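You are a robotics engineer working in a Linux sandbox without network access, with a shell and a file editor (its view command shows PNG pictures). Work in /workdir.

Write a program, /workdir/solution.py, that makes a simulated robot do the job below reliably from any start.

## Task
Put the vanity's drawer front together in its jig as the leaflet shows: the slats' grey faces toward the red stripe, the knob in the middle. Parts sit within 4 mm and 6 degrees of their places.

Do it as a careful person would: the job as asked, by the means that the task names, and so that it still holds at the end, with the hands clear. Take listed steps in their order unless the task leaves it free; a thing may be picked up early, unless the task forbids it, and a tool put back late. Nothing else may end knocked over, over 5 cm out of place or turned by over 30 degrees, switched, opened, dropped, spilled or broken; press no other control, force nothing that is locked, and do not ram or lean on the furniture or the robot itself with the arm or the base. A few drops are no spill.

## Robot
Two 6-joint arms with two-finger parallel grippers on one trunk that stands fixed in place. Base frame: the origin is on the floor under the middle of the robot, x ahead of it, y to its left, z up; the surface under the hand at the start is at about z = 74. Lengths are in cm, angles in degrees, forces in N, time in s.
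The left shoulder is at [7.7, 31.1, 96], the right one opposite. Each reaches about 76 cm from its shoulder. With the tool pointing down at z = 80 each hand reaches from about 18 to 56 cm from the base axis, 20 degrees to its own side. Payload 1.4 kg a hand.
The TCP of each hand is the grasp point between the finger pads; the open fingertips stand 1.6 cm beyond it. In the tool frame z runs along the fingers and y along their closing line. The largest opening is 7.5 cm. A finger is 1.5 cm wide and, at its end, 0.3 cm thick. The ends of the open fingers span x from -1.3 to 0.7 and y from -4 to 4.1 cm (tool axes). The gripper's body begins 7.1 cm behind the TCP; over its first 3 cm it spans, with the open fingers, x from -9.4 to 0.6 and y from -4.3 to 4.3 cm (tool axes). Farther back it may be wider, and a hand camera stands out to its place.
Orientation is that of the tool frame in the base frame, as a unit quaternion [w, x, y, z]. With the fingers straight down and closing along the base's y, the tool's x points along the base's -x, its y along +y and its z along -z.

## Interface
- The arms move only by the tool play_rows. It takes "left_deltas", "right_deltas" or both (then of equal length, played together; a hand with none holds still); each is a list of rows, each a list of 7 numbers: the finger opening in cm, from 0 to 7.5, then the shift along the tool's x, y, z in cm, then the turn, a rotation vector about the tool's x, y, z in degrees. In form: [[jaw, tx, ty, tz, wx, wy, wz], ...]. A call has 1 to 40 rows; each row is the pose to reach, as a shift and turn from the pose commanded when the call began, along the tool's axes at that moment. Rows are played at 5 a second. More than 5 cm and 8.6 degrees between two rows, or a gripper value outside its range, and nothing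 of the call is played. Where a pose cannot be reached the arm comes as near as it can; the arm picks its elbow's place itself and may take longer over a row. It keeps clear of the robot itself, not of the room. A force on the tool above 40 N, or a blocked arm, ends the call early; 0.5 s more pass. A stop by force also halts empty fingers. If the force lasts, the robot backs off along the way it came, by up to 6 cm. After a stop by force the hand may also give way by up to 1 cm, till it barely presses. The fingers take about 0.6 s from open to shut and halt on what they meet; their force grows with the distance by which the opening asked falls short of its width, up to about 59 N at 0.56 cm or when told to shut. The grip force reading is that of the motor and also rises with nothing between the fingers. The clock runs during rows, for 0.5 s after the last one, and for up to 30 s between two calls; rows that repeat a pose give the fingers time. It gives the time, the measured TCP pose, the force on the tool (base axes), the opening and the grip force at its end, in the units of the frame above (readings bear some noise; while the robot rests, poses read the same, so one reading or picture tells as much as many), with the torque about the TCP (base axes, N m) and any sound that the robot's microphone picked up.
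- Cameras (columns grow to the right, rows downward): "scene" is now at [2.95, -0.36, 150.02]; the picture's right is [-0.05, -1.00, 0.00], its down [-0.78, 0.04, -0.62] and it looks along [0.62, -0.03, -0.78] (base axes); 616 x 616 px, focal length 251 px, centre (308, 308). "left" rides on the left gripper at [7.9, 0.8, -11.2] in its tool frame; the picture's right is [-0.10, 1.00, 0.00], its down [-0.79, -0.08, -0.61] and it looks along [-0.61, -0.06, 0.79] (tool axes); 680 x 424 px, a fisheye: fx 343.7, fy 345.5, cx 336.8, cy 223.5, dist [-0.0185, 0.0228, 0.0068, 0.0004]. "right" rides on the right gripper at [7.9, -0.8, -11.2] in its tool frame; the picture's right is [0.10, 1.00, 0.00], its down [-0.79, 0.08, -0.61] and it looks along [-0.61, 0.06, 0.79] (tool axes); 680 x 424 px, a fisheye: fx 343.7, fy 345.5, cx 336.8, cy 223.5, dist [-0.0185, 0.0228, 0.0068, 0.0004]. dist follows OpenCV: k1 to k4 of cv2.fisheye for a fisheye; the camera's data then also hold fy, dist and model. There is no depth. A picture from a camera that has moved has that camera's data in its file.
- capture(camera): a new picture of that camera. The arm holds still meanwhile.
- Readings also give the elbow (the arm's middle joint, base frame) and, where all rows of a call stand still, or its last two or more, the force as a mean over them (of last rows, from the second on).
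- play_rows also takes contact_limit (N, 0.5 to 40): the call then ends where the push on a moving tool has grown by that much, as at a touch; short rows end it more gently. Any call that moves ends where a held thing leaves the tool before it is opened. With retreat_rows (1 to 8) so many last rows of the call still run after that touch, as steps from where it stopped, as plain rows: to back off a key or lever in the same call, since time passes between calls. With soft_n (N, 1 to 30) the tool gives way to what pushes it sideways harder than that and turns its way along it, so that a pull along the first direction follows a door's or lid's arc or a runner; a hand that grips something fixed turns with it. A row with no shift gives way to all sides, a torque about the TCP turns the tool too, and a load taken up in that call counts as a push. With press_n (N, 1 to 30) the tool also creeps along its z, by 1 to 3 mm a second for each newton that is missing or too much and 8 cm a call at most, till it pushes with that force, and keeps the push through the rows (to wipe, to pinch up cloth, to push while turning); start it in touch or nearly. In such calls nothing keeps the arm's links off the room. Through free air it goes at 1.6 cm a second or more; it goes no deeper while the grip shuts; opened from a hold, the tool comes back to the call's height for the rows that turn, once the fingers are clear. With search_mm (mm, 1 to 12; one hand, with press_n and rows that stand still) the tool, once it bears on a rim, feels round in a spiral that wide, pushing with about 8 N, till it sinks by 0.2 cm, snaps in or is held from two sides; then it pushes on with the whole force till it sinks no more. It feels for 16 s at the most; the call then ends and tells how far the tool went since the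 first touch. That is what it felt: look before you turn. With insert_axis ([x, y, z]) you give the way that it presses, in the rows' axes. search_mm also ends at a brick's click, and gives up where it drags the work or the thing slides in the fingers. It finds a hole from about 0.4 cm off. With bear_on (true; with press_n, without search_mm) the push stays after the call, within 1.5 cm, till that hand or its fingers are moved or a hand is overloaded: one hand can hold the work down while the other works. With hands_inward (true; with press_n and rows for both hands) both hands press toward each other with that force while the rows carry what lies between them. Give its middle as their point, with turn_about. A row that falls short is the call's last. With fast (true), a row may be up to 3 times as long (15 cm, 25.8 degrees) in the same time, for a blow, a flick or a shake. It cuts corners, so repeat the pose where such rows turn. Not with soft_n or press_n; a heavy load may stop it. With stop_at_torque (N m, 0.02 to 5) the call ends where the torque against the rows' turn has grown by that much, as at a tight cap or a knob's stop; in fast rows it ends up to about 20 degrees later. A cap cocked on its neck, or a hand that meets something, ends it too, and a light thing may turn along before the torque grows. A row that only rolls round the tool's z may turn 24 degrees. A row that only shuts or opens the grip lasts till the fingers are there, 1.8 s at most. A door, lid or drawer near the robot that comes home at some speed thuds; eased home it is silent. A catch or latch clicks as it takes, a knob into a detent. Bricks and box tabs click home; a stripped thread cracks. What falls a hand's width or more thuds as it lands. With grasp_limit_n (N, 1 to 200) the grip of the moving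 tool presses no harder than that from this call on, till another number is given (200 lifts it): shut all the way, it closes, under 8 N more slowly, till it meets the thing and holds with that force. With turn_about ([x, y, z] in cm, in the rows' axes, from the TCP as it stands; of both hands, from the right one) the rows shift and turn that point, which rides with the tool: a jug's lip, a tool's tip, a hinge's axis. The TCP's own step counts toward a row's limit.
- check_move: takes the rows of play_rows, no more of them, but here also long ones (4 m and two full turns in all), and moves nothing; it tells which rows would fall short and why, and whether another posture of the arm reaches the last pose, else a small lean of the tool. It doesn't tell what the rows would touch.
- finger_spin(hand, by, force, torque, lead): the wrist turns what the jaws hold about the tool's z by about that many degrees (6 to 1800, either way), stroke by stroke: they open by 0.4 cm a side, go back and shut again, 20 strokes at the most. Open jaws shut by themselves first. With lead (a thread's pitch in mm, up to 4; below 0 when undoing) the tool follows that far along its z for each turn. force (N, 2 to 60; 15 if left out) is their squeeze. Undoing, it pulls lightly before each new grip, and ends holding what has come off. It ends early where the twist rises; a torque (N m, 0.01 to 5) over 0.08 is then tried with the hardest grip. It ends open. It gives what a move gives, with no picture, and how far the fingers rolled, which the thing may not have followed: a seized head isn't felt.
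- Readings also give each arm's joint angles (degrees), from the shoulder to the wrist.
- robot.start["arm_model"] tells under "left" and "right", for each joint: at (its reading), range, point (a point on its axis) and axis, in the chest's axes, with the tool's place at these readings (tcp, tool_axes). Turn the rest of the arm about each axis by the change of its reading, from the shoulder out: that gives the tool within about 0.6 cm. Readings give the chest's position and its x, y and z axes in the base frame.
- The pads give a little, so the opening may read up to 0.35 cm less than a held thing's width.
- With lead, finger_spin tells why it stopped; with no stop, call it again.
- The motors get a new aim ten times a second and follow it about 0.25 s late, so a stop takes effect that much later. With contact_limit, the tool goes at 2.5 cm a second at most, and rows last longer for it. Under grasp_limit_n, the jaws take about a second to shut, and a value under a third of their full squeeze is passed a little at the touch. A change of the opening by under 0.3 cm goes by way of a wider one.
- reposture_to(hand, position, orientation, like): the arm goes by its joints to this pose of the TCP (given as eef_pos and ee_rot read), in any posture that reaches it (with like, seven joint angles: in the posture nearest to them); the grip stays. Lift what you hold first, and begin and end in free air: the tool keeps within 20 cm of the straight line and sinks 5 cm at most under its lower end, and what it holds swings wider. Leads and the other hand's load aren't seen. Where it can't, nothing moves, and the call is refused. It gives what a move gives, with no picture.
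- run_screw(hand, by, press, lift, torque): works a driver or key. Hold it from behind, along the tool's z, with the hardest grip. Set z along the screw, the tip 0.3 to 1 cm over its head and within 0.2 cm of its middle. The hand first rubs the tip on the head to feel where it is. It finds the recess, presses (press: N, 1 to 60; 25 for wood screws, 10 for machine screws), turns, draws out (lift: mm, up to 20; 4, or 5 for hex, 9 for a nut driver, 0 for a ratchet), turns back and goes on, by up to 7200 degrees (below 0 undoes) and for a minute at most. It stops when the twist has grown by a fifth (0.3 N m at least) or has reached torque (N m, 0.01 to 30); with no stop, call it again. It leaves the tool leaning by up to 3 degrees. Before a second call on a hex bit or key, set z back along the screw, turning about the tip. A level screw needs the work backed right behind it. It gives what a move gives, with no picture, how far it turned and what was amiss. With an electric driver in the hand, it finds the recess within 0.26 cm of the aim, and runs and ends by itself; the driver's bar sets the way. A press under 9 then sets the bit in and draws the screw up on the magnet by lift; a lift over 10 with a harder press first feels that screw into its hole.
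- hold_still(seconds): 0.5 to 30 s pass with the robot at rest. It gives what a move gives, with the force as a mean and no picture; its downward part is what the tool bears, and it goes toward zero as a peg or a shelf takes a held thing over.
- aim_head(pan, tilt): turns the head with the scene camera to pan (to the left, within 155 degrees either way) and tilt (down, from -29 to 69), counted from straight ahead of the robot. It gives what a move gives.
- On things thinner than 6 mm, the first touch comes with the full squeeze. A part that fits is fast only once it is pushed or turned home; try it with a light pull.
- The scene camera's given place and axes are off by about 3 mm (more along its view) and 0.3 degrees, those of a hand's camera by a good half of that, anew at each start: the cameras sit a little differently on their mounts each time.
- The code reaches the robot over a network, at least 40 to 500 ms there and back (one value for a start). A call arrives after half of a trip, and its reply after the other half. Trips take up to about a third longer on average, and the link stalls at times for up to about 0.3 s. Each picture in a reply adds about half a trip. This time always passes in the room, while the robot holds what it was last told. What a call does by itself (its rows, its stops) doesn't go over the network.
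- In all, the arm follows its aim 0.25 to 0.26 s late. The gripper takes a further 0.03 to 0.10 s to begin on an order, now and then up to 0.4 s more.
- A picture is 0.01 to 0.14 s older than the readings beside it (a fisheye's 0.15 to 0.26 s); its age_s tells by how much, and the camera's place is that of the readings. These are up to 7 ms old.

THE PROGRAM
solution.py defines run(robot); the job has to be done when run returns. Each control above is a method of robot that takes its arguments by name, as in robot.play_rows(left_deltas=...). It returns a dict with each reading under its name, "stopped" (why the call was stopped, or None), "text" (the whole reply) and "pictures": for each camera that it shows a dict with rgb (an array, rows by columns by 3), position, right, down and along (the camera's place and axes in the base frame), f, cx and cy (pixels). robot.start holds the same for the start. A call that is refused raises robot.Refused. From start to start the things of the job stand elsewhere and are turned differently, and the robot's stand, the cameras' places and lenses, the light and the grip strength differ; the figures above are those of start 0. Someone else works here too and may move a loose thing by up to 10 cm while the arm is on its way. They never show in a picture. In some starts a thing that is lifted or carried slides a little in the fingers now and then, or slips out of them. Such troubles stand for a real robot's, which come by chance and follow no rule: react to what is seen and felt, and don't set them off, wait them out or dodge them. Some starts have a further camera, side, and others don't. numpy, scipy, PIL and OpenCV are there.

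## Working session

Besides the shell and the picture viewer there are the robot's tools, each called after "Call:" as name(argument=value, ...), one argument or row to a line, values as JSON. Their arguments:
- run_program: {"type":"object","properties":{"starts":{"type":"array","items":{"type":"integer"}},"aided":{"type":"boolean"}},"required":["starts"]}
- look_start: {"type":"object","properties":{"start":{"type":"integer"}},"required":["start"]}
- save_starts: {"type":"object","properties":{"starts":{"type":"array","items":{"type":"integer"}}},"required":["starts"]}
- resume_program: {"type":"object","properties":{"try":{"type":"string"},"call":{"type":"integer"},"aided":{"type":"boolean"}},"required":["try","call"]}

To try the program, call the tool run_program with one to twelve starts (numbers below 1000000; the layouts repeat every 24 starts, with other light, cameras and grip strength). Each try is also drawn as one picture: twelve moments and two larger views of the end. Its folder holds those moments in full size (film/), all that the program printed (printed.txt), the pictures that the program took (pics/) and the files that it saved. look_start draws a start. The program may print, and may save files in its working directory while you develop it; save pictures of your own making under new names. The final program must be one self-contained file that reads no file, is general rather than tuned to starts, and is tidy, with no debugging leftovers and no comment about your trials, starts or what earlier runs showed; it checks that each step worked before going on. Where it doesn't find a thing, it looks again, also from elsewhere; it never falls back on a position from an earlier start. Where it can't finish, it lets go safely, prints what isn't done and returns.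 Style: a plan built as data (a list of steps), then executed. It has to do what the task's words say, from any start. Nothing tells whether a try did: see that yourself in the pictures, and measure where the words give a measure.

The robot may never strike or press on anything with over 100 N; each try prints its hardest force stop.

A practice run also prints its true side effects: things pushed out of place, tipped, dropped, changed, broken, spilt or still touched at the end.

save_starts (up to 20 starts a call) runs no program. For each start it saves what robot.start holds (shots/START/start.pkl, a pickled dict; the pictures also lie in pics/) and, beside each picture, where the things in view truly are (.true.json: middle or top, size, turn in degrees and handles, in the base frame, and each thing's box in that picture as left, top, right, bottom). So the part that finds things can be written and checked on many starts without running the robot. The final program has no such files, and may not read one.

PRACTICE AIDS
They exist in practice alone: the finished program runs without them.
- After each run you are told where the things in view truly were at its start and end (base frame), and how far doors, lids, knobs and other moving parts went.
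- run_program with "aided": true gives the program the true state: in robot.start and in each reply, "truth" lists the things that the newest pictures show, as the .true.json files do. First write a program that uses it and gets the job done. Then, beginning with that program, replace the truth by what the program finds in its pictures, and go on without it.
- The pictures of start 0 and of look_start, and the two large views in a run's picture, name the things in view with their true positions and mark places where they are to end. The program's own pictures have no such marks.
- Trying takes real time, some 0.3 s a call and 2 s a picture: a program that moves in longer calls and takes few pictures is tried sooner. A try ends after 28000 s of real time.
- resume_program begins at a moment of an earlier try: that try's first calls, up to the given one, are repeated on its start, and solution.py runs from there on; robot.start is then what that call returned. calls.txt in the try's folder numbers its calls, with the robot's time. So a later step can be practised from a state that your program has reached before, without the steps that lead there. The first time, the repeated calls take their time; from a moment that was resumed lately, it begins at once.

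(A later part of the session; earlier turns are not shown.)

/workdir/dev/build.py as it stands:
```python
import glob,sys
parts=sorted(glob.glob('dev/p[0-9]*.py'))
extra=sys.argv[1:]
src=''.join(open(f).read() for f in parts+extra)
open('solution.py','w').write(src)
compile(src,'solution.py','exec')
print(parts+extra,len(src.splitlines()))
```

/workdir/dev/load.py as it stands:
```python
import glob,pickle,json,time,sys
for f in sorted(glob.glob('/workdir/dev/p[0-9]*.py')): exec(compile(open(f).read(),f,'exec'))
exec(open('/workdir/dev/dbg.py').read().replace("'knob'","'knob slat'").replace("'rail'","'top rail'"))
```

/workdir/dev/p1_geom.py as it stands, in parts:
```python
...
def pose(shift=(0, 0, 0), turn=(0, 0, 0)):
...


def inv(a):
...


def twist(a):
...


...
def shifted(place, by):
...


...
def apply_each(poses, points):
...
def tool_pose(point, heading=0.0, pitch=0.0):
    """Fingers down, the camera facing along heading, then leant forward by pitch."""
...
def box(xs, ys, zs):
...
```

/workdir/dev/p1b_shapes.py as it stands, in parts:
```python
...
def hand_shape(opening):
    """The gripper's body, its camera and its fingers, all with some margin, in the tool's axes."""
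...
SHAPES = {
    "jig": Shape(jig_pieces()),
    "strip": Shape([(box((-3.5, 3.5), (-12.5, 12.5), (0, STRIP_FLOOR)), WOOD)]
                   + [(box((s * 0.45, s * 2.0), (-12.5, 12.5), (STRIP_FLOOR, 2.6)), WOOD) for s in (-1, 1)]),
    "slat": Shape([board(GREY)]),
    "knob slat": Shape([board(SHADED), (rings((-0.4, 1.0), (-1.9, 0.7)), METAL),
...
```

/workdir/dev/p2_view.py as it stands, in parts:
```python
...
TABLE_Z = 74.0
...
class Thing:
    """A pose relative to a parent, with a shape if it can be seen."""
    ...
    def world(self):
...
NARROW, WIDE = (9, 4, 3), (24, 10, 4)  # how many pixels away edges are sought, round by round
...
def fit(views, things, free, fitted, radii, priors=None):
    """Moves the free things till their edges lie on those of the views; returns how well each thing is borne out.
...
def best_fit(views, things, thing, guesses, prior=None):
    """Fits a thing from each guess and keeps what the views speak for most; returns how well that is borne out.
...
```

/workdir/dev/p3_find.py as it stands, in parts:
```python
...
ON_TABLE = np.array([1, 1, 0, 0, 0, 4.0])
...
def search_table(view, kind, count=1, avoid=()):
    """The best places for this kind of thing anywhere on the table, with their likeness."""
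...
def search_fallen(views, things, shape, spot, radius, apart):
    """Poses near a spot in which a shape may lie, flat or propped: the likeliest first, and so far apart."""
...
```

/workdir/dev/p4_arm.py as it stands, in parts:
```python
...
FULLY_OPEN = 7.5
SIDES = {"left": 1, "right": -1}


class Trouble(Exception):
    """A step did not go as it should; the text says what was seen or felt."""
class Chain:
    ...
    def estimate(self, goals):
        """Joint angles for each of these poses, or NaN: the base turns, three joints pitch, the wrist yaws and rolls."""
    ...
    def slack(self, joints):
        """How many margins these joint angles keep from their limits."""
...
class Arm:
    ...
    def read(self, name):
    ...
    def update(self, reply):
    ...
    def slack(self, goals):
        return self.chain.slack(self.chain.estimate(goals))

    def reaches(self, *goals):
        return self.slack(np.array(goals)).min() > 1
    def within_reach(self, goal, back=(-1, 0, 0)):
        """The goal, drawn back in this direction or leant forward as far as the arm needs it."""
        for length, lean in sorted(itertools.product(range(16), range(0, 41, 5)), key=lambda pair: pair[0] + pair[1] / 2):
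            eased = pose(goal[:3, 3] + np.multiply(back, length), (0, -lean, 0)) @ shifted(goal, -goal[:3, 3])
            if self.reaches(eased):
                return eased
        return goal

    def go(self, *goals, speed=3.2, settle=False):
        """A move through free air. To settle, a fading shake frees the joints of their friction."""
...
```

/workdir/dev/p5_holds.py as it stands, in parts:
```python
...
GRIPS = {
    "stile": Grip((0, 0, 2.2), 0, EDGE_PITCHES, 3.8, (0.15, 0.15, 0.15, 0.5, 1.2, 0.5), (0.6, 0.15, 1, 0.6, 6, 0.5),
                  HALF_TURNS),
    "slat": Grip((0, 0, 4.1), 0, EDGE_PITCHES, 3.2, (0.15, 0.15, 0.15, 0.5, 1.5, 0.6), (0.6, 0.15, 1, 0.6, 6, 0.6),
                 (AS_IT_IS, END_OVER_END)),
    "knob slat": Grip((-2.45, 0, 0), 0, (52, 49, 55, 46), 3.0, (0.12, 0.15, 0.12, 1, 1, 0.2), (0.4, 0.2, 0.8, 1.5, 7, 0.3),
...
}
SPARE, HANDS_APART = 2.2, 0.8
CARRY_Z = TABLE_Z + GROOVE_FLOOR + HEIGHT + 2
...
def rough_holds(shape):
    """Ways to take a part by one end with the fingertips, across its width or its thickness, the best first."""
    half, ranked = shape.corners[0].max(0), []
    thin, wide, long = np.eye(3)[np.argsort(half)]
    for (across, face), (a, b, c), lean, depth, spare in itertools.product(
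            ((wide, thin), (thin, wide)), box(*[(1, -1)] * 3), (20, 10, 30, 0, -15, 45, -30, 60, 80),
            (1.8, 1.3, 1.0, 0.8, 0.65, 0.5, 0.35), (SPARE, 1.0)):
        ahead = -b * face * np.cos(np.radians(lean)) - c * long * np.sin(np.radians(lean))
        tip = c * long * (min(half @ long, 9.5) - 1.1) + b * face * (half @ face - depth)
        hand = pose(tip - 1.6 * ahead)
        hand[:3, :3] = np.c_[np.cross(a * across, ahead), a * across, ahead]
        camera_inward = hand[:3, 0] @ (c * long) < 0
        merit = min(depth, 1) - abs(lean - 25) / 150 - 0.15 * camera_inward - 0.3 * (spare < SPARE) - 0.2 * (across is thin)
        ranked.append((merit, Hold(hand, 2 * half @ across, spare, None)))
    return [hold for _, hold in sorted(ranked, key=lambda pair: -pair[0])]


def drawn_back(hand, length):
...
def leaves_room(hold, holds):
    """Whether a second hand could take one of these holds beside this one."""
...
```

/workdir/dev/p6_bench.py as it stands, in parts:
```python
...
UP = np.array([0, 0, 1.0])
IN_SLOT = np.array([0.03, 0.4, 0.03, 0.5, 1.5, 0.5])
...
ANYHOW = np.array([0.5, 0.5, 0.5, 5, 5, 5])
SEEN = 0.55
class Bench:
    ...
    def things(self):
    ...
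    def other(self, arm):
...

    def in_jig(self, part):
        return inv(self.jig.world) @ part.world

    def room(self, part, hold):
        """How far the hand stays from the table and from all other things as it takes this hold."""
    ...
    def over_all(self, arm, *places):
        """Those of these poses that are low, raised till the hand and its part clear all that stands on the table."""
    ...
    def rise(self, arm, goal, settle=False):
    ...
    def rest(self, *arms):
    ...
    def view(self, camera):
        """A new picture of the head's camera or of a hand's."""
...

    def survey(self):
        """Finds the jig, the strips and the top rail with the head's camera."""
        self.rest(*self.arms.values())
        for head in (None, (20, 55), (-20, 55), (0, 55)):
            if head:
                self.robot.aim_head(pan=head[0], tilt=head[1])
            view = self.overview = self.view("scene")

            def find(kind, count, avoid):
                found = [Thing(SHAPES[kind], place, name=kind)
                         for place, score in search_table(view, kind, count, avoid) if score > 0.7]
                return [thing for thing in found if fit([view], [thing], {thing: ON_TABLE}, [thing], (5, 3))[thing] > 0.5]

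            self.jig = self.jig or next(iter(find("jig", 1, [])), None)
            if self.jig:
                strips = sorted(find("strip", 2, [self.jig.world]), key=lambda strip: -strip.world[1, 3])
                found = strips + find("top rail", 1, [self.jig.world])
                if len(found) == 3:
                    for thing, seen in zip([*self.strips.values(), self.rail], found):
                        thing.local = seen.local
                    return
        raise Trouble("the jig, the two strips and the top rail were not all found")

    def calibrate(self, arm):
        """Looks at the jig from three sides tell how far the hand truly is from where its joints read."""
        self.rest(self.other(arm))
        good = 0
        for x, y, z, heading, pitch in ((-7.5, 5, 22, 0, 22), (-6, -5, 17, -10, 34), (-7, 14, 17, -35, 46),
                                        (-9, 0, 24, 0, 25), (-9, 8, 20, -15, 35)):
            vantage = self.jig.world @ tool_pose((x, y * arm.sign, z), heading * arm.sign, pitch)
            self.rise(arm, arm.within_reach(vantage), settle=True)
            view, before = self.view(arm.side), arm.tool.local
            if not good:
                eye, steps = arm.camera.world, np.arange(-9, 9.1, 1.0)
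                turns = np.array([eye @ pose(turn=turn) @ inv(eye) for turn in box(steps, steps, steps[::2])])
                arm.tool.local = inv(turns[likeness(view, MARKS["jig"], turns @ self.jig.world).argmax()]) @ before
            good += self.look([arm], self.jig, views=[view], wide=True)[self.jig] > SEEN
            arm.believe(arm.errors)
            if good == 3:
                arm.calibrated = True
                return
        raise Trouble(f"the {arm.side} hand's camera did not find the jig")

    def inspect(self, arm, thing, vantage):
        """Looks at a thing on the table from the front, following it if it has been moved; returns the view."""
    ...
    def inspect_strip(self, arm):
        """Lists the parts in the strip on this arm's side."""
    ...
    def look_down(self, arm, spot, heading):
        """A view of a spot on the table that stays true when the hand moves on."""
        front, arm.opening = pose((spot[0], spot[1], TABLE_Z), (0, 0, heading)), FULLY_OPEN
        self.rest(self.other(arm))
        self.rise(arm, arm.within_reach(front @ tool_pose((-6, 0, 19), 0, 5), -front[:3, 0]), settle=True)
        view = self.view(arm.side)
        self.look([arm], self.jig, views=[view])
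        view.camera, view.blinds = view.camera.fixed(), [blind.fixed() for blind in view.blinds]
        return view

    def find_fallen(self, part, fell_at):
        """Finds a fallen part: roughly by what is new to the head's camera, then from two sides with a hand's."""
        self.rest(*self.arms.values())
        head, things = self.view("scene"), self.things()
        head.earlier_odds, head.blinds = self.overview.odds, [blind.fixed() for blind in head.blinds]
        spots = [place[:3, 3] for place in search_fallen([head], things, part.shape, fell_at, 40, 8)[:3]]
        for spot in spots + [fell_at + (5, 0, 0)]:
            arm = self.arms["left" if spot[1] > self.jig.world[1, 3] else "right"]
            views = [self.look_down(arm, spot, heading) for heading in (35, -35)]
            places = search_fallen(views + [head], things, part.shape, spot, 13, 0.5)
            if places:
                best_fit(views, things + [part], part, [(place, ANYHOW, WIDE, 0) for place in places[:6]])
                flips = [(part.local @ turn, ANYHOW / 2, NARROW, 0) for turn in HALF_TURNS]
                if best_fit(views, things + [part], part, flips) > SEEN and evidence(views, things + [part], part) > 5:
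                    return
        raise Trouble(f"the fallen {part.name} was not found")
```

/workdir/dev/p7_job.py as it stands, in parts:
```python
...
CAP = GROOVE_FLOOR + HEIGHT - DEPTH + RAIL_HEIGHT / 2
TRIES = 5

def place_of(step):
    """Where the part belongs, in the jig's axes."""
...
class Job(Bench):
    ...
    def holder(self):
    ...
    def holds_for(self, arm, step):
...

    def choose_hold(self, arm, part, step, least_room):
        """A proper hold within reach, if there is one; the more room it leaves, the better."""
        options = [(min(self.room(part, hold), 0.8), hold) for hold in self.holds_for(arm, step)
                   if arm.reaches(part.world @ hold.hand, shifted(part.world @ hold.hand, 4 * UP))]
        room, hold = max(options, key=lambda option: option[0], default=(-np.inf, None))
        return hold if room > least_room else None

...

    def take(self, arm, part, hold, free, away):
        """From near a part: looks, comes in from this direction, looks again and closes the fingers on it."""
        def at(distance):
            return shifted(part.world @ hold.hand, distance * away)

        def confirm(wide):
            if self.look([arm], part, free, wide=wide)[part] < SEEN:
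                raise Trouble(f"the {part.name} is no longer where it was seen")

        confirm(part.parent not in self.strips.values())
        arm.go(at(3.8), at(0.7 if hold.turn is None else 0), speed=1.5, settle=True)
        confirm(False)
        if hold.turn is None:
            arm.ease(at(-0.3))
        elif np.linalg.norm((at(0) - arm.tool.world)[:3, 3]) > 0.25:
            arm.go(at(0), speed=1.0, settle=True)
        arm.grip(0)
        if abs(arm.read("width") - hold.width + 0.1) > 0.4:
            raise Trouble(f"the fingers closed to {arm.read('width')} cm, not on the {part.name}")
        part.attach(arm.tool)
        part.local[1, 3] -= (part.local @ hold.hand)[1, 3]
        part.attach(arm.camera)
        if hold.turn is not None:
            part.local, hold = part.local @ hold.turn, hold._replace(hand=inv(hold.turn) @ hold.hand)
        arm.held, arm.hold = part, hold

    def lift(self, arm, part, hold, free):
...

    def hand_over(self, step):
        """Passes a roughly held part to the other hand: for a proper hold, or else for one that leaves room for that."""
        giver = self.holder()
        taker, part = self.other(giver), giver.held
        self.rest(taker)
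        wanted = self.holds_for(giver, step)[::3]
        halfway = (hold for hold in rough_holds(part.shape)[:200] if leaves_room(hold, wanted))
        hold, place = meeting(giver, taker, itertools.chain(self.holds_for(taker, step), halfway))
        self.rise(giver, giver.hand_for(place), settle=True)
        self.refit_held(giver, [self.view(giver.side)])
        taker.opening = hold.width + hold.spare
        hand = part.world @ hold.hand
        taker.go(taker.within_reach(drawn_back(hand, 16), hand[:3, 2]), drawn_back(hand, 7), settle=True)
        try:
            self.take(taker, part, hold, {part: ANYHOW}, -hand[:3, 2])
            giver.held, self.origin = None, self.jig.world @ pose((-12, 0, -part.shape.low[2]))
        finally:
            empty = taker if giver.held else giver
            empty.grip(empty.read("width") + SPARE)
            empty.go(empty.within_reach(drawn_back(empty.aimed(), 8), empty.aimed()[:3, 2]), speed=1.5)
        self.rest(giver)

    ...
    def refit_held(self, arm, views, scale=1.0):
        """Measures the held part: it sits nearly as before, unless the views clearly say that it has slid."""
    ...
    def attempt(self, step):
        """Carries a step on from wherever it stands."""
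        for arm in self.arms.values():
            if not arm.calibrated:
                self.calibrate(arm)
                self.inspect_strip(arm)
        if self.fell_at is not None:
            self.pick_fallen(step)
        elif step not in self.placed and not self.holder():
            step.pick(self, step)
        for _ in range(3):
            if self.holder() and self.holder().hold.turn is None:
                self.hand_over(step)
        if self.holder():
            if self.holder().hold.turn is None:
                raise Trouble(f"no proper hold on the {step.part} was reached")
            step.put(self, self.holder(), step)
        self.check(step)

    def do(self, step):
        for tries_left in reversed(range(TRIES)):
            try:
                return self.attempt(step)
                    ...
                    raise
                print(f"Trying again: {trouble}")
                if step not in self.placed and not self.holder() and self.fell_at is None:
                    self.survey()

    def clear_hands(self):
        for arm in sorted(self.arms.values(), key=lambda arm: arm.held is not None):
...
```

```bash
cd /workdir; python3 - <<'E'
import re
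def sub(f,a,b):
    s=open(f).read(); assert s.count(a)==1,(f,a,s.count(a)); open(f,'w').write(s.replace(a,b))
f='dev/p4_arm.py'
sub(f,'''SIDES = {"left": 1, "right": -1}
''','''SIDES = {"left": 1, "right": -1}
BODY_X, BODY_Z = 14.0, 100.0  # the front and the top of the beam that carries the arms
''')
sub(f,'''        return self.chain.slack(self.chain.estimate(goals))

''','''        """Above 1 where the joints keep their margins and the hand keeps off the robot's body."""
        x, _, z = np.moveaxis(apply_each(goals, hand_shape(FULLY_OPEN).points), -1, 0)
        return np.minimum(self.chain.slack(self.chain.estimate(goals)), np.maximum(x - BODY_X, z - BODY_Z).min(1))

''')
sub(f,'''as far as the arm needs it."""''','''as far as the joints need it."""''')
sub(f,'''            if self.reaches(eased):
''','''            if self.chain.slack(self.chain.estimate(eased[None])[0]) > 1:
''')
f='dev/p5_holds.py'
sub(f,'''    """Ways to take a part by one end with the fingertips, across its width or its thickness, the best first."""''',
'''    """Ways to take a part off its middle with the fingertips, across its width or its thickness, the best first."""''')
sub(f,'''    for (across, face), (a, b, c), lean, depth, spare in itertools.product(
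            ((wide, thin), (thin, wide)), box(*[(1, -1)] * 3), (20, 10, 30, 0, -15, 45, -30, 60, 80),
            (1.8, 1.3, 1.0, 0.8, 0.65, 0.5, 0.35), (SPARE, 1.0)):''','''    for (across, face), (a, b, c), lean, depth, spare in itertools.product(
            ((wide, thin), (thin, wide)), box(*[(1, -1)] * 3), (20, 10, 30, 0, -15, 45, -30, 60, 80),
            (1.8, 1.3, 1.0, 0.8, 0.65, 0.5, 0.35), (SPARE, 1.0)):''')
sub(f,"(min(half @ long, 9.5) - 1.1)","min(half @ long - 1.1, OFF)")
sub(f,"SPARE, HANDS_APART = 2.2, 0.8","SPARE, HANDS_APART, OFF = 2.2, 0.8, 5.0")
E
cat dev/t_holds.py dev/t_meet.py
```

```text
exec(open('/workdir/dev/load.py').read())
L=pickle.load(open('dev/layouts.pkl','rb'))
class R: pass
def make(k):
    r=R(); r.start=pickle.load(open(f'shots/{k}/start.pkl','rb')); job=Job(r)
    job.jig=Thing(SHAPES['jig'],pose((48,-5,74)),name='jig')
    strips=sorted([P for n,P in L[k]['truth'] if n=='strip'],key=lambda P:-P[1,3])
    for s,P in zip(job.strips.values(),strips): s.local=P
    for n,P in L[k]['truth']:
        if n=='top rail': job.rail.local=P
        elif n and n!='strip':
            t=Thing(SHAPES[n],P,name=n); t.attach(job.strips['left' if P[1,3]>0 else 'right']); job.loose.append(t)
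    return job
if __name__=='__main__':
  for k in range(24):
    job=make(k); out=[]; t0=time.time()
    for step in PLAN:
        arm=job.arms[step.hand]
        parts=[p for p in job.loose if p.name==step.part and (p.parent is job.strips[step.hand] or p is job.rail)]
        part=min(parts,key=lambda part: np.linalg.norm((job.in_jig(part) - place_of(step))[:2, 3]))
        h=job.choose_hold(arm,part,step,-1)
        if h is None: out.append('NONE '+str(np.round([job.room(part,x) for x in job.holds_for(arm,step)][:4],1)))
        else:
            g=inv(h.turn)@h.hand
            out.append(f"{np.degrees(np.arccos(-g[2,2])):.0f}{'' if np.allclose(h.turn,np.eye(4)) else 'T'}({job.room(part,h):.1f})")
        job.loose.remove(part); job.placed[step]=Thing(part.shape,place_of(step),job.jig,part.name)
    print(k,*out,f'{time.time()-t0:.0f}s')
__name__='x'
exec(open('/workdir/dev/t_holds.py').read())
job=make(0)
steps={s.part:s for s in PLAN}
for kind in sys.argv[1:]:
  step=steps[kind]; shape=SHAPES[kind]; seen=set()
  for side in ('left',):
    giver=job.arms[side]; taker=job.other(giver)
    holds=job.holds_for(taker,step)
    half=shape.corners[0].max(0); thin,wide,long=np.eye(3)[np.argsort(half)]
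    for hold in rough_holds(shape):
        h=hold.hand; tip=apply(h,(0,0,1.6))
        if tip@long<0 or hold.spare<2: continue
        lean=round(np.degrees(np.arcsin(-h[:3,2]@long)))
        key=(hold.width,tuple(np.sign((h[:3,2]*(1-long)).round(3))),lean,h[:3,0]@long<0)
        if key in seen or lean not in(0,20,30,60,-15) or (hold.width<3 and kind!='top rail'): continue
        seen.add(key)
        giver.reply=dict(giver.reply); giver.reply[side+'_width']=hold.width
        part=Thing(shape,giver.tool.world@inv(h),name=kind); part.attach(giver.camera); giver.held=part
        way=Thing(giver.hand().shape,h)
        gaps=[way.clearance(swept_by(x.hand,x)) for x in holds]
        t=time.time()
        try:
            hd,place=meeting(giver,taker,holds); r=f'ok #{[x is hd for x in holds].index(True)} gap {way.clearance(swept_by(hd.hand,hd)):.1f} at {place[:3,3]} giver z {(place@h)[:3,2]} taker z {(place@hd.hand)[:3,2]}'
        except Trouble: r='FAIL'
        print(kind,side,hold.width,np.array(key[1]),'lean',lean,'cam in' if key[3] else 'cam out',f'maxgap {max(gaps):.1f}',r,f'{time.time()-t:.0f}s',flush=True)
```

```bash
cd /workdir; for o in 4.0 5.5; do sed -i "s/^SPARE, HANDS_APART, OFF = .*/SPARE, HANDS_APART, OFF = 2.2, 0.8, $o/" dev/p5_holds.py; echo OFF $o; timeout 250 python3 dev/t_meet.py 'top rail' | cut -c1-170 | awk 'NR%2==0 || NR<12' | head -34; done; grep -h '   hold' runs/016_start101/log.txt runs/016_start104/log.txt
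```

```text
OFF 4.0
OFF 5.5
   hold right [   0.      0.      1.   -114.04  114.04   24.24] 2.0 2.2 proper tool z [ 0.22  0.35 -0.91]
   hold left [-1.2   8.95  0.   77.6  54.34 54.34] 4.5 2.2 rough tool z [ 0.06 -0.36 -0.93]
   hold right [   0.      0.      1.   -114.04  114.04   24.24] 2.0 2.2 proper tool z [-0.17  0.76 -0.63]
   hold right [   0.      0.      1.   -114.04  114.04   24.24] 2.0 2.2 proper tool z [ 0.08  0.68 -0.73]
   hold right [   0.      0.      1.   -114.04  114.04   24.24] 2.0 2.2 proper tool z [ 0.26 -0.32 -0.91]
   hold right [   0.      0.      1.   -114.04  114.04   24.24] 2.0 2.2 proper tool z [-0.01  0.41 -0.91]
   hold right [   0.      0.      1.   -114.04  114.04   24.24] 2.0 2.2 proper tool z [ 0.   -0.42 -0.91]
   hold left [ -1.2   -8.95   0.   -77.6   54.34 -54.34] 4.5 2.2 rough tool z [-0.11 -0.35 -0.93]Traceback (most recent call last):
  File "/workdir/dev/t_meet.py", line 24, in <module>
    hd,place=meeting(giver,taker,holds); r=f'ok #{[x is hd for x in holds].index(True)} gap {way.clearance(swept_by(hd.hand,hd)):.1f} at {place[:3,3]} giver z {(place@h)[:3,2]} taker z {(place@hd.hand)[:3,2]}'
             ~~~~~~~^^^^^^^^^^^^^^^^^^^
  File "/workdir/dev/p5_holds.py", line 85, in meeting
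    if leaves_room(giver.hold._replace(hand=given), [hold]):
                   ^^^^^^^^^^^^^^^^^^^
AttributeError: 'NoneType' object has no attribute '_replace'
Traceback (most recent call last):
  File "/workdir/dev/t_meet.py", line 24, in <module>
    hd,place=meeting(giver,taker,holds); r=f'ok #{[x is hd for x in holds].index(True)} gap {way.clearance(swept_by(hd.hand,hd)):.1f} at {place[:3,3]} giver z {(place@h)[:3,2]} taker z {(place@hd.hand)[:3,2]}'
             ~~~~~~~^^^^^^^^^^^^^^^^^^^
  File "/workdir/dev/p5_holds.py", line 85, in meeting
    if leaves_room(giver.hold._replace(hand=given), [hold]):
                   ^^^^^^^^^^^^^^^^^^^
AttributeError: 'NoneType' object has no attribute '_replace'
```

```bash
cd /workdir; sed -i 's/giver.held=part$/giver.held=part; giver.hold=hold/' dev/t_meet.py; for o in 4.0 5.5; do sed -i "s/^SPARE, HANDS_APART, OFF = .*/SPARE, HANDS_APART, OFF = 2.2, 0.8, $o/" dev/p5_holds.py; echo OFF $o; timeout 250 python3 dev/t_meet.py 'top rail' | cut -c1-170 | grep ' 4.5 ' | head -20; done
```

```text
OFF 4.0
top rail left 4.5 [1. 0. 0.] lean 20 cam out maxgap 0.1 FAIL 8s
top rail left 4.5 [1. 0. 0.] lean 30 cam out maxgap 0.7 FAIL 0s
top rail left 4.5 [-1.  0.  0.] lean 20 cam out maxgap 0.1 FAIL 0s
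top rail left 4.5 [-1.  0.  0.] lean 30 cam out maxgap 0.6 FAIL 0s
top rail left 4.5 [1. 0. 0.] lean 0 cam out maxgap -0.3 FAIL 2s
top rail left 4.5 [-1.  0.  0.] lean 0 cam out maxgap -0.3 FAIL 2s
top rail left 4.5 [-1.  0.  0.] lean 20 cam in maxgap 1.6 ok #0 gap 1.3 at [ 39.68   3.53 108.57] giver z [-0.09 -0.78 -0.61] taker z [ 0.88  0.33 -0.33] 1s
top rail left 4.5 [-1.  0.  0.] lean 30 cam in maxgap 1.7 ok #0 gap 1.4 at [ 39.68   3.53 108.57] giver z [-0.07 -0.88 -0.47] taker z [ 0.88  0.33 -0.33] 7s
top rail left 4.5 [1. 0. 0.] lean 20 cam in maxgap 1.6 ok #0 gap 1.3 at [33.17  1.81 99.54] giver z [-0.29 -0.75 -0.6 ] taker z [-0.02  0.74 -0.68] 4s
top rail left 4.5 [1. 0. 0.] lean 30 cam in maxgap 1.7 ok #0 gap 1.4 at [34.46 -4.13 98.9 ] giver z [-0.29 -0.8  -0.53] taker z [ 0.01  0.71 -0.7 ] 3s
top rail left 4.5 [1. 0. 0.] lean 60 cam out maxgap 1.8 ok #0 gap 1.5 at [32.63 -6.35 97.74] giver z [ 0.09 -0.99 -0.13] taker z [ 0.13  0.48 -0.87] 0s
top rail left 4.5 [-1.  0.  0.] lean 60 cam out maxgap 1.8 ok #0 gap 1.5 at [ 41.02  -1.46 101.13] giver z [-0.15 -0.89 -0.43] taker z [ 0.09  0.72 -0.69] 0s
top rail left 4.5 [1. 0. 0.] lean -15 cam out maxgap -0.5 FAIL 1s
top rail left 4.5 [-1.  0.  0.] lean -15 cam out maxgap -0.5 FAIL 1s
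top rail left 4.5 [-1.  0.  0.] lean 0 cam in maxgap 0.7 FAIL 0s
top rail left 4.5 [1. 0. 0.] lean 0 cam in maxgap 0.7 FAIL 1s
top rail left 4.5 [-1.  0.  0.] lean 60 cam in maxgap 2.1 ok #0 gap 1.8 at [ 48.02  -3.89 105.39] giver z [-0.19 -0.93 -0.31] taker z [ 0.97  0.22 -0.1 ] 1s
top rail left 4.5 [1. 0. 0.] lean 60 cam in maxgap 2.1 ok #0 gap 1.8 at [40.2  -6.67 98.  ] giver z [ 0.04 -0.93 -0.36] taker z [ 0.08  0.66 -0.74] 0s
top rail left 4.5 [-1.  0.  0.] lean -15 cam in maxgap -0.1 FAIL 0s
top rail left 4.5 [1. 0. 0.] lean -15 cam in maxgap 0.1 FAIL 1s
OFF 5.5
top rail left 4.5 [1. 0. 0.] lean 20 cam out maxgap 0.9 ok #1 gap 0.9 at [41.09 -0.53 96.99] giver z [ 0.37 -0.91 -0.18] taker z [ 0.29  0.47 -0.83] 1s
top rail left 4.5 [1. 0. 0.] lean 30 cam out maxgap 1.6 ok #0 gap 1.3 at [33.29  2.71 96.82] giver z [ 0.45 -0.69 -0.57] taker z [-0.16  0.74 -0.66] 1s
top rail left 4.5 [-1.  0.  0.] lean 20 cam out maxgap 1.0 ok #1 gap 1.0 at [35.75  6.49 99.38] giver z [-0.   -0.55 -0.83] taker z [ 0.44  0.83 -0.35] 1s
top rail left 4.5 [-1.  0.  0.] lean 30 cam out maxgap 1.6 ok #0 gap 1.3 at [ 36.36  -1.89 102.26] giver z [-0.07 -0.66 -0.75] taker z [ 0.45  0.77 -0.45] 1s
top rail left 4.5 [1. 0. 0.] lean 0 cam out maxgap -0.1 FAIL 1s
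top rail left 4.5 [-1.  0.  0.] lean 0 cam out maxgap -0.2 FAIL 0s
top rail left 4.5 [-1.  0.  0.] lean 20 cam in maxgap 2.2 ok #0 gap 2.1 at [ 39.68   3.53 108.57] giver z [-0.09 -0.78 -0.61] taker z [ 0.88  0.33 -0.33] 1s
top rail left 4.5 [-1.  0.  0.] lean 30 cam in maxgap 2.6 ok #0 gap 2.4 at [ 39.68   3.53 108.57] giver z [-0.07 -0.88 -0.47] taker z [ 0.88  0.33 -0.33] 1s
top rail left 4.5 [1. 0. 0.] lean 20 cam in maxgap 2.2 ok #0 gap 2.1 at [ 33.94   1.03 100.7 ] giver z [-0.18 -0.85 -0.49] taker z [ 0.14  0.59 -0.79] 1s
top rail left 4.5 [1. 0. 0.] lean 30 cam in maxgap 2.6 ok #0 gap 2.4 at [35.26  0.61 98.4 ] giver z [ 0.02 -0.83 -0.56] taker z [-0.07  0.72 -0.69] 1s
top rail left 4.5 [1. 0. 0.] lean 60 cam out maxgap 3.1 ok #0 gap 2.7 at [32.63 -6.35 97.74] giver z [ 0.09 -0.99 -0.13] taker z [ 0.13  0.48 -0.87] 0s
top rail left 4.5 [-1.  0.  0.] lean 60 cam out maxgap 3.2 ok #0 gap 2.8 at [ 41.02  -1.46 101.13] giver z [-0.15 -0.89 -0.43] taker z [ 0.09  0.72 -0.69] 0s
top rail left 4.5 [1. 0. 0.] lean -15 cam out maxgap -0.4 FAIL 0s
top rail left 4.5 [-1.  0.  0.] lean -15 cam out maxgap -0.4 FAIL 1s
top rail left 4.5 [-1.  0.  0.] lean 0 cam in maxgap 1.9 ok #0 gap 1.6 at [ 39.07   7.53 103.74] giver z [-0.22 -0.88 -0.42] taker z [ 0.7   0.16 -0.7 ] 1s
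top rail left 4.5 [1. 0. 0.] lean 0 cam in maxgap 1.9 ok #0 gap 1.6 at [36.19 -2.93 97.84] giver z [-0.01 -0.79 -0.61] taker z [ 0.1   0.61 -0.79] 1s
top rail left 4.5 [-1.  0.  0.] lean 60 cam in maxgap 3.1 ok #0 gap 2.9 at [ 37.27  -0.1  102.1 ] giver z [-0.24 -0.87 -0.44] taker z [ 0.91  0.3  -0.28] 1s
top rail left 4.5 [1. 0. 0.] lean 60 cam in maxgap 3.1 ok #0 gap 2.9 at [40.2  -6.67 98.  ] giver z [ 0.04 -0.93 -0.36] taker z [ 0.08  0.66 -0.74] 3s
top rail left 4.5 [-1.  0.  0.] lean -15 cam in maxgap 0.9 ok #1 gap 0.9 at [ 32.36   5.84 103.31] giver z [-0.24 -0.73 -0.65] taker z [ 0.85  0.02 -0.53] 1s
top rail left 4.5 [1. 0. 0.] lean -15 cam in maxgap 0.9 ok #1 gap 0.9 at [ 35.71   3.69 100.29] giver z [ 0.17 -0.61 -0.77] taker z [ 0.04  0.7  -0.71] 1s
```

```bash
cd /workdir; cat > dev/ed.py <<'E'
def sub(f,a,b):
    f='/workdir/dev/'+f
    s=open(f).read(); assert s.count(a)==1,(f,a,s.count(a)); open(f,'w').write(s.replace(a,b))
def between(f,a,b,new):
    f='/workdir/dev/'+f
    s=open(f).read(); assert s.count(a)==1,(f,a,s.count(a)); i=s.index(a); j=s.index(b,i); open(f,'w').write(s[:i]+new+s[j:])
E
python3 - <<'E'
exec(open('dev/ed.py').read())
f='p5_holds.py'
sub(f,"SPARE, HANDS_APART, OFF = 2.2, 0.8, 5.5","SPARE, HANDS_APART = 2.2, 0.8")
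sub(f,"min(half @ long - 1.1, OFF)","min(half @ long - 1.1, 5.5)")
f='p6_bench.py'
between(f,'    def survey(self):','    def calibrate(','''    def locate(self, view):
        """Notes where the head's camera shows the jig, the strips and the top rail; tells if it shows them all."""
        def find(kind, count, avoid):
            found = [Thing(SHAPES[kind], place, name=kind)
                     for place, score in search_table(view, kind, count, avoid) if score > 0.7]
            return [thing for thing in found if fit([view], [thing], {thing: ON_TABLE}, [thing], (5, 3))[thing] > 0.5]

        self.jig = self.jig or next(iter(find("jig", 1, [])), None)
        if not self.jig:
            return False
        places = {self.strips[self.side_of(strip.world[:3, 3])]: strip.local for strip in find("strip", 2, [self.jig.world])}
        places.update((self.rail, rail.local) for rail in find("top rail", 1, [self.jig.world]))
        for thing, place in places.items():
            thing.local = place
        return len(places) == 3

    def survey(self):
        self.rest(*self.arms.values())
        for head in (None, (20, 55), (-20, 55), (0, 55)):
            if head:
                self.robot.aim_head(pan=head[0], tilt=head[1])
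            self.overview = self.view("scene")
            if self.locate(self.overview):
                return
        raise Trouble("the jig, the two strips and the top rail were not all found")

''')
sub(f,'''    def in_jig(self, part):''','''    def side_of(self, point):
        return "left" if point[1] > self.jig.world[1, 3] else "right"

    def in_jig(self, part):''')
sub(f,'''        spots = [place[:3, 3] for place in search_fallen([head], things, part.shape, fell_at, 40, 8)[:3]]
        for spot in spots + [fell_at + (5, 0, 0)]:
            arm = self.arms["left" if spot[1] > self.jig.world[1, 3] else "right"]
''','''        spots = [(place[:3, 3], 6) for place in search_fallen([head], things, part.shape, fell_at, 40, 8)[:3]]
        for spot, radius in spots + [(fell_at + (5, 0, 0), 13)]:
            arm = self.arms[self.side_of(spot)]
''')
sub(f,"part.shape, spot, 13, 0.5)","part.shape, spot, radius, 0.5)")
sub(f,'''        front, arm.opening = pose((spot[0], spot[1], TABLE_Z), (0, 0, heading)), FULLY_OPEN''','''        front, arm.opening = pose((max(spot[0], BODY_X + 14), spot[1], TABLE_Z), (0, 0, heading)), FULLY_OPEN''')
f='p7_job.py'
between(f,'    def choose_hold(','    def take(','''    def ranked_holds(self, arm, part, step, least_room):
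        """The proper holds within reach; those that leave more room come first."""
        rooms = [(min(self.room(part, hold), 0.8), hold) for hold in self.holds_for(arm, step)
                 if arm.reaches(part.world @ hold.hand, shifted(part.world @ hold.hand, 4 * UP))]
        return [hold for room, hold in sorted(rooms, key=lambda pair: -pair[0]) if room > least_room]

    def pick_from_strip(self, step):
        own = self.arms[step.hand]
        for arm in (own, self.other(own)):
            parts = [part for part in self.inspect_strip(arm) if part.name == step.part]
            for part in sorted(parts, key=lambda part: np.linalg.norm((self.in_jig(part) - place_of(step))[:2, 3])):
                for hold in self.ranked_holds(arm, part, step, -1):
                    arm.opening = hold.width + hold.spare
                    arm.go(part.world @ shifted(hold.hand, (-3.5, 0, 8.5 - hold.hand[2, 3])), settle=True)
                    return self.lift(arm, part, hold, {part.parent: ON_TABLE * 0.3, part: IN_SLOT * (1, 0.3, 1, 1, 1, 1)})
        self.pick_fallen(step, self.strips[step.hand].world[:3, 3])

    def pick_rail(self, step):
        try:
            self.inspect(self.arms[self.side_of(self.rail.world[:3, 3])], self.rail, tool_pose((-5, 0, 13), 0, 15))
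        except Trouble:
            return self.pick_fallen(step, self.rail.world[:3, 3])
        self.pick_up(step, self.rail, ON_TABLE * 0.2)

    def pick_fallen(self, step, near):
        """Seeks the step's part on the table and takes it, unless it has fallen right into its place."""
        self.loose = [part for part in self.loose if part.parent or part.name != step.part]
        part = Thing(SHAPES[step.part], name=step.part)
        self.find_fallen(part, near)
        if any(np.abs(twist(inv(place_of(step)) @ self.in_jig(part) @ turn) / (0.3, 1, 0.4, 9, 6, 6)).max() < 1
               for turn in GRIPS[step.part].turns):
            self.placed[step], self.fell_at = Thing(part.shape, place_of(step), self.jig, part.name), None
        else:
            self.loose.append(part)
            self.pick_up(step, part, ANYHOW * 0.4)

    def ways_to_take(self, step, part):
        """Arms and holds for a part on the table: proper ones, rough ones that leave room for a proper one, the rest."""
        arms = sorted(self.arms.values(), key=lambda arm: -arm.sign * part.world[1, 3])
        yield from ((arm, hold) for arm in arms for hold in self.ranked_holds(arm, part, step, -0.1))
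        holds = [hold for hold in rough_holds(part.shape) if (part.world @ hold.hand)[2, 2] < -0.6]
        rough = [(arm, hold) for hold in holds if self.room(part, hold) > -0.1 for arm in arms
                 if arm.reaches(part.world @ hold.hand, drawn_back(part.world @ hold.hand, 5))]
        yield from ((arm, hold) for arm, hold in rough[:40] if leaves_room(hold, self.holds_for(self.other(arm), step)[::3]))
        yield from rough

    def pick_up(self, step, part, spread):
        for arm, hold in self.ways_to_take(step, part):
            hand = part.world @ hold.hand
            near = arm.within_reach(drawn_back(hand, 7), hand[:3, 2])
            if arm.reaches(near, *self.over_all(arm, near, hand)):
                self.rest(self.other(arm))
                arm.opening = hold.width + hold.spare
                self.rise(arm, near, settle=True)
                return self.lift(arm, part, hold, {part: spread})
        raise Trouble(f"no hand can get at the {part.name}")

''')
sub(f,'''        self.refit_held(giver, [self.view(giver.side)])
''','''        self.refit_dangling(giver)
''')
sub(f,'''    def hand_over(self, step):''','''    def refit_dangling(self, arm):
        """Measures a roughly held part, which may have swung about the fingertips."""
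        part, before, tips = arm.held, arm.held.local, drawn_back(arm.hold.hand, -1.2)
        guesses = [(before @ tips @ pose(turn=(0, swing, 0)) @ inv(tips), ANYHOW, WIDE, 0) for swing in range(-75, 76, 15)]
        if best_fit([self.view(arm.side)], self.things(), part, [(before, ANYHOW / 3, NARROW, 6)] + guesses) < SEEN:
            part.local = before

    def hand_over(self, step):''')
sub(f,"            self.pick_fallen(step)\n","            self.pick_fallen(step, self.fell_at)\n")
sub(f,'''                if step not in self.placed and not self.holder() and self.fell_at is None:
                    self.survey()
''','''                if step not in self.placed and not self.holder() and self.fell_at is None:
                    self.rest(*self.arms.values())
                    self.locate(self.view("scene"))
''')
sub(f,"TRIES = 5","TRIES = 8")
sub('t_holds.py',"h=job.choose_hold(arm,part,step,-1)","h=next(iter(job.ranked_holds(arm,part,step,-1)),None)")
E
timeout 550 python3 dev/t_holds.py
```

```text
0 27(1.0) 27(1.2) 27(2.1) 27(1.5) 33(1.1) 27(5.8) 52(1.7) 24(1.4) 1s
1 27(1.0) 27(1.3) 27(5.8) 27(1.5) 33(1.2) 27(5.8) 52(1.7) 24(1.4) 1s
2 27(1.0) 27(1.3) 27(7.6) 27(1.5) 33(1.1) 30(8.4) 52(1.7) 24(1.4) 1s
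3 27(1.1) 27(1.3) 27(3.6) 27(1.5) 33(1.2) 27(8.4) 52(1.7) 24(1.4) 1s
4 27(0.9) 27(1.2) 27(5.8) 27(1.5) 33(1.2) 27(5.8) 52(1.7) 24T(1.4) 1s
5 27(1.0) 27(1.3) 27(4.6) 27(1.5) 33(1.1) 27(5.8) 52(1.7) 24(1.4) 1s
6 27(0.9) 27(1.2) 27(2.2) 27(1.5) 33(1.1) 27(5.8) 52(1.7) 24(1.4) 1s
7 27(1.0) 27(1.3) 27(4.8) 27(1.5) 33(1.1) 27(5.8) 52(1.7) 24(1.4) 2s
8 36(1.1) 27(1.3) 27(5.8) 27(1.5) 33(1.2) 27(5.8) 52(2.8) 24(1.4) 1s
9 27(0.9) 27(1.2) 27(2.2) 27(1.5) 33(1.2) 27(5.8) 52(1.7) 24(1.4) 1s
10 27(1.1) 27(1.2) 33(0.6) 27(1.4) 33(1.2) 27(3.4) 52(1.7) 24(1.4) 1s
11 39(1.0) 27(1.3) 27(4.6) 27(1.4) 33(1.2) 27(5.8) 49(0.2) 24(1.4) 2s
12 27(1.0) 27(1.3) 27(5.8) 27(1.5) 33(1.2) 27(5.8) 52(1.7) 24(1.4) 1s
13 27(1.0) 27(1.3) 30(0.6) 27(1.5) 33(1.1) 27(5.8) 52(1.7) 24(1.4) 1s
14 27(1.0) 27(1.3) 27(3.1) 27(1.5) 33(1.2) 27(5.8) 52(1.7) 24(1.4) 1s
15 27(1.0) 27(1.3) 27(2.4) 27(1.4) 33(1.2) 27(5.8) 52(1.7) 24(1.4) 1s
16 27(1.1) 27(1.3) 27(2.2) 27(1.5) 33(1.1) 27(8.4) 52(1.7) 24(1.4) 1s
17 27(1.0) 27(1.3) 27(2.2) 27(1.5) 33(1.2) 27(5.8) 52(1.7) 24(1.4) 1s
18 27(1.0) 27(1.3) 27(5.8) 27(1.4) 33(1.1) 27(5.8) 52(1.7) 24T(1.4) 1s
19 27(1.0) 27(1.2) 24(0.7) 27(1.5) 33(1.1) 27(5.8) 52(1.7) 24(1.4) 2s
20 27(0.9) 27(1.3) 27(3.6) 27(1.5) 33(1.2) 27(5.8) 52(1.7) 24T(1.4) 1s
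21 27(1.0) 27(1.3) 27(2.2) 27(1.4) 33(1.3) 27(5.8) 52(1.7) 24(1.4) 2s
22 27(1.0) 27(1.3) 27(2.3) 27(1.5) 33(1.2) 27(5.8) 52(1.7) 24(1.4) 1s
23 27(1.0) 27(1.2) 27(0.8) 27(1.5) 33(1.2) 27(6.8) 52(1.7) 24T(1.4) 1s
```

```bash
cd /workdir; python3 - <<'E'
exec(open('dev/ed.py').read())
f='p7_job.py'
sub(f,'''            return self.pick_fallen(step, self.rail.world[:3, 3])
''','''            self.fell_at = self.rail.world[:3, 3]
            raise
''')
E
python3 dev/build.py dev/x_log.py
```

```text
['dev/p1_geom.py', 'dev/p1b_shapes.py', 'dev/p2_view.py', 'dev/p3_find.py', 'dev/p4_arm.py', 'dev/p5_holds.py', 'dev/p6_bench.py', 'dev/p7_job.py', 'dev/x_log.py'] 1690
```

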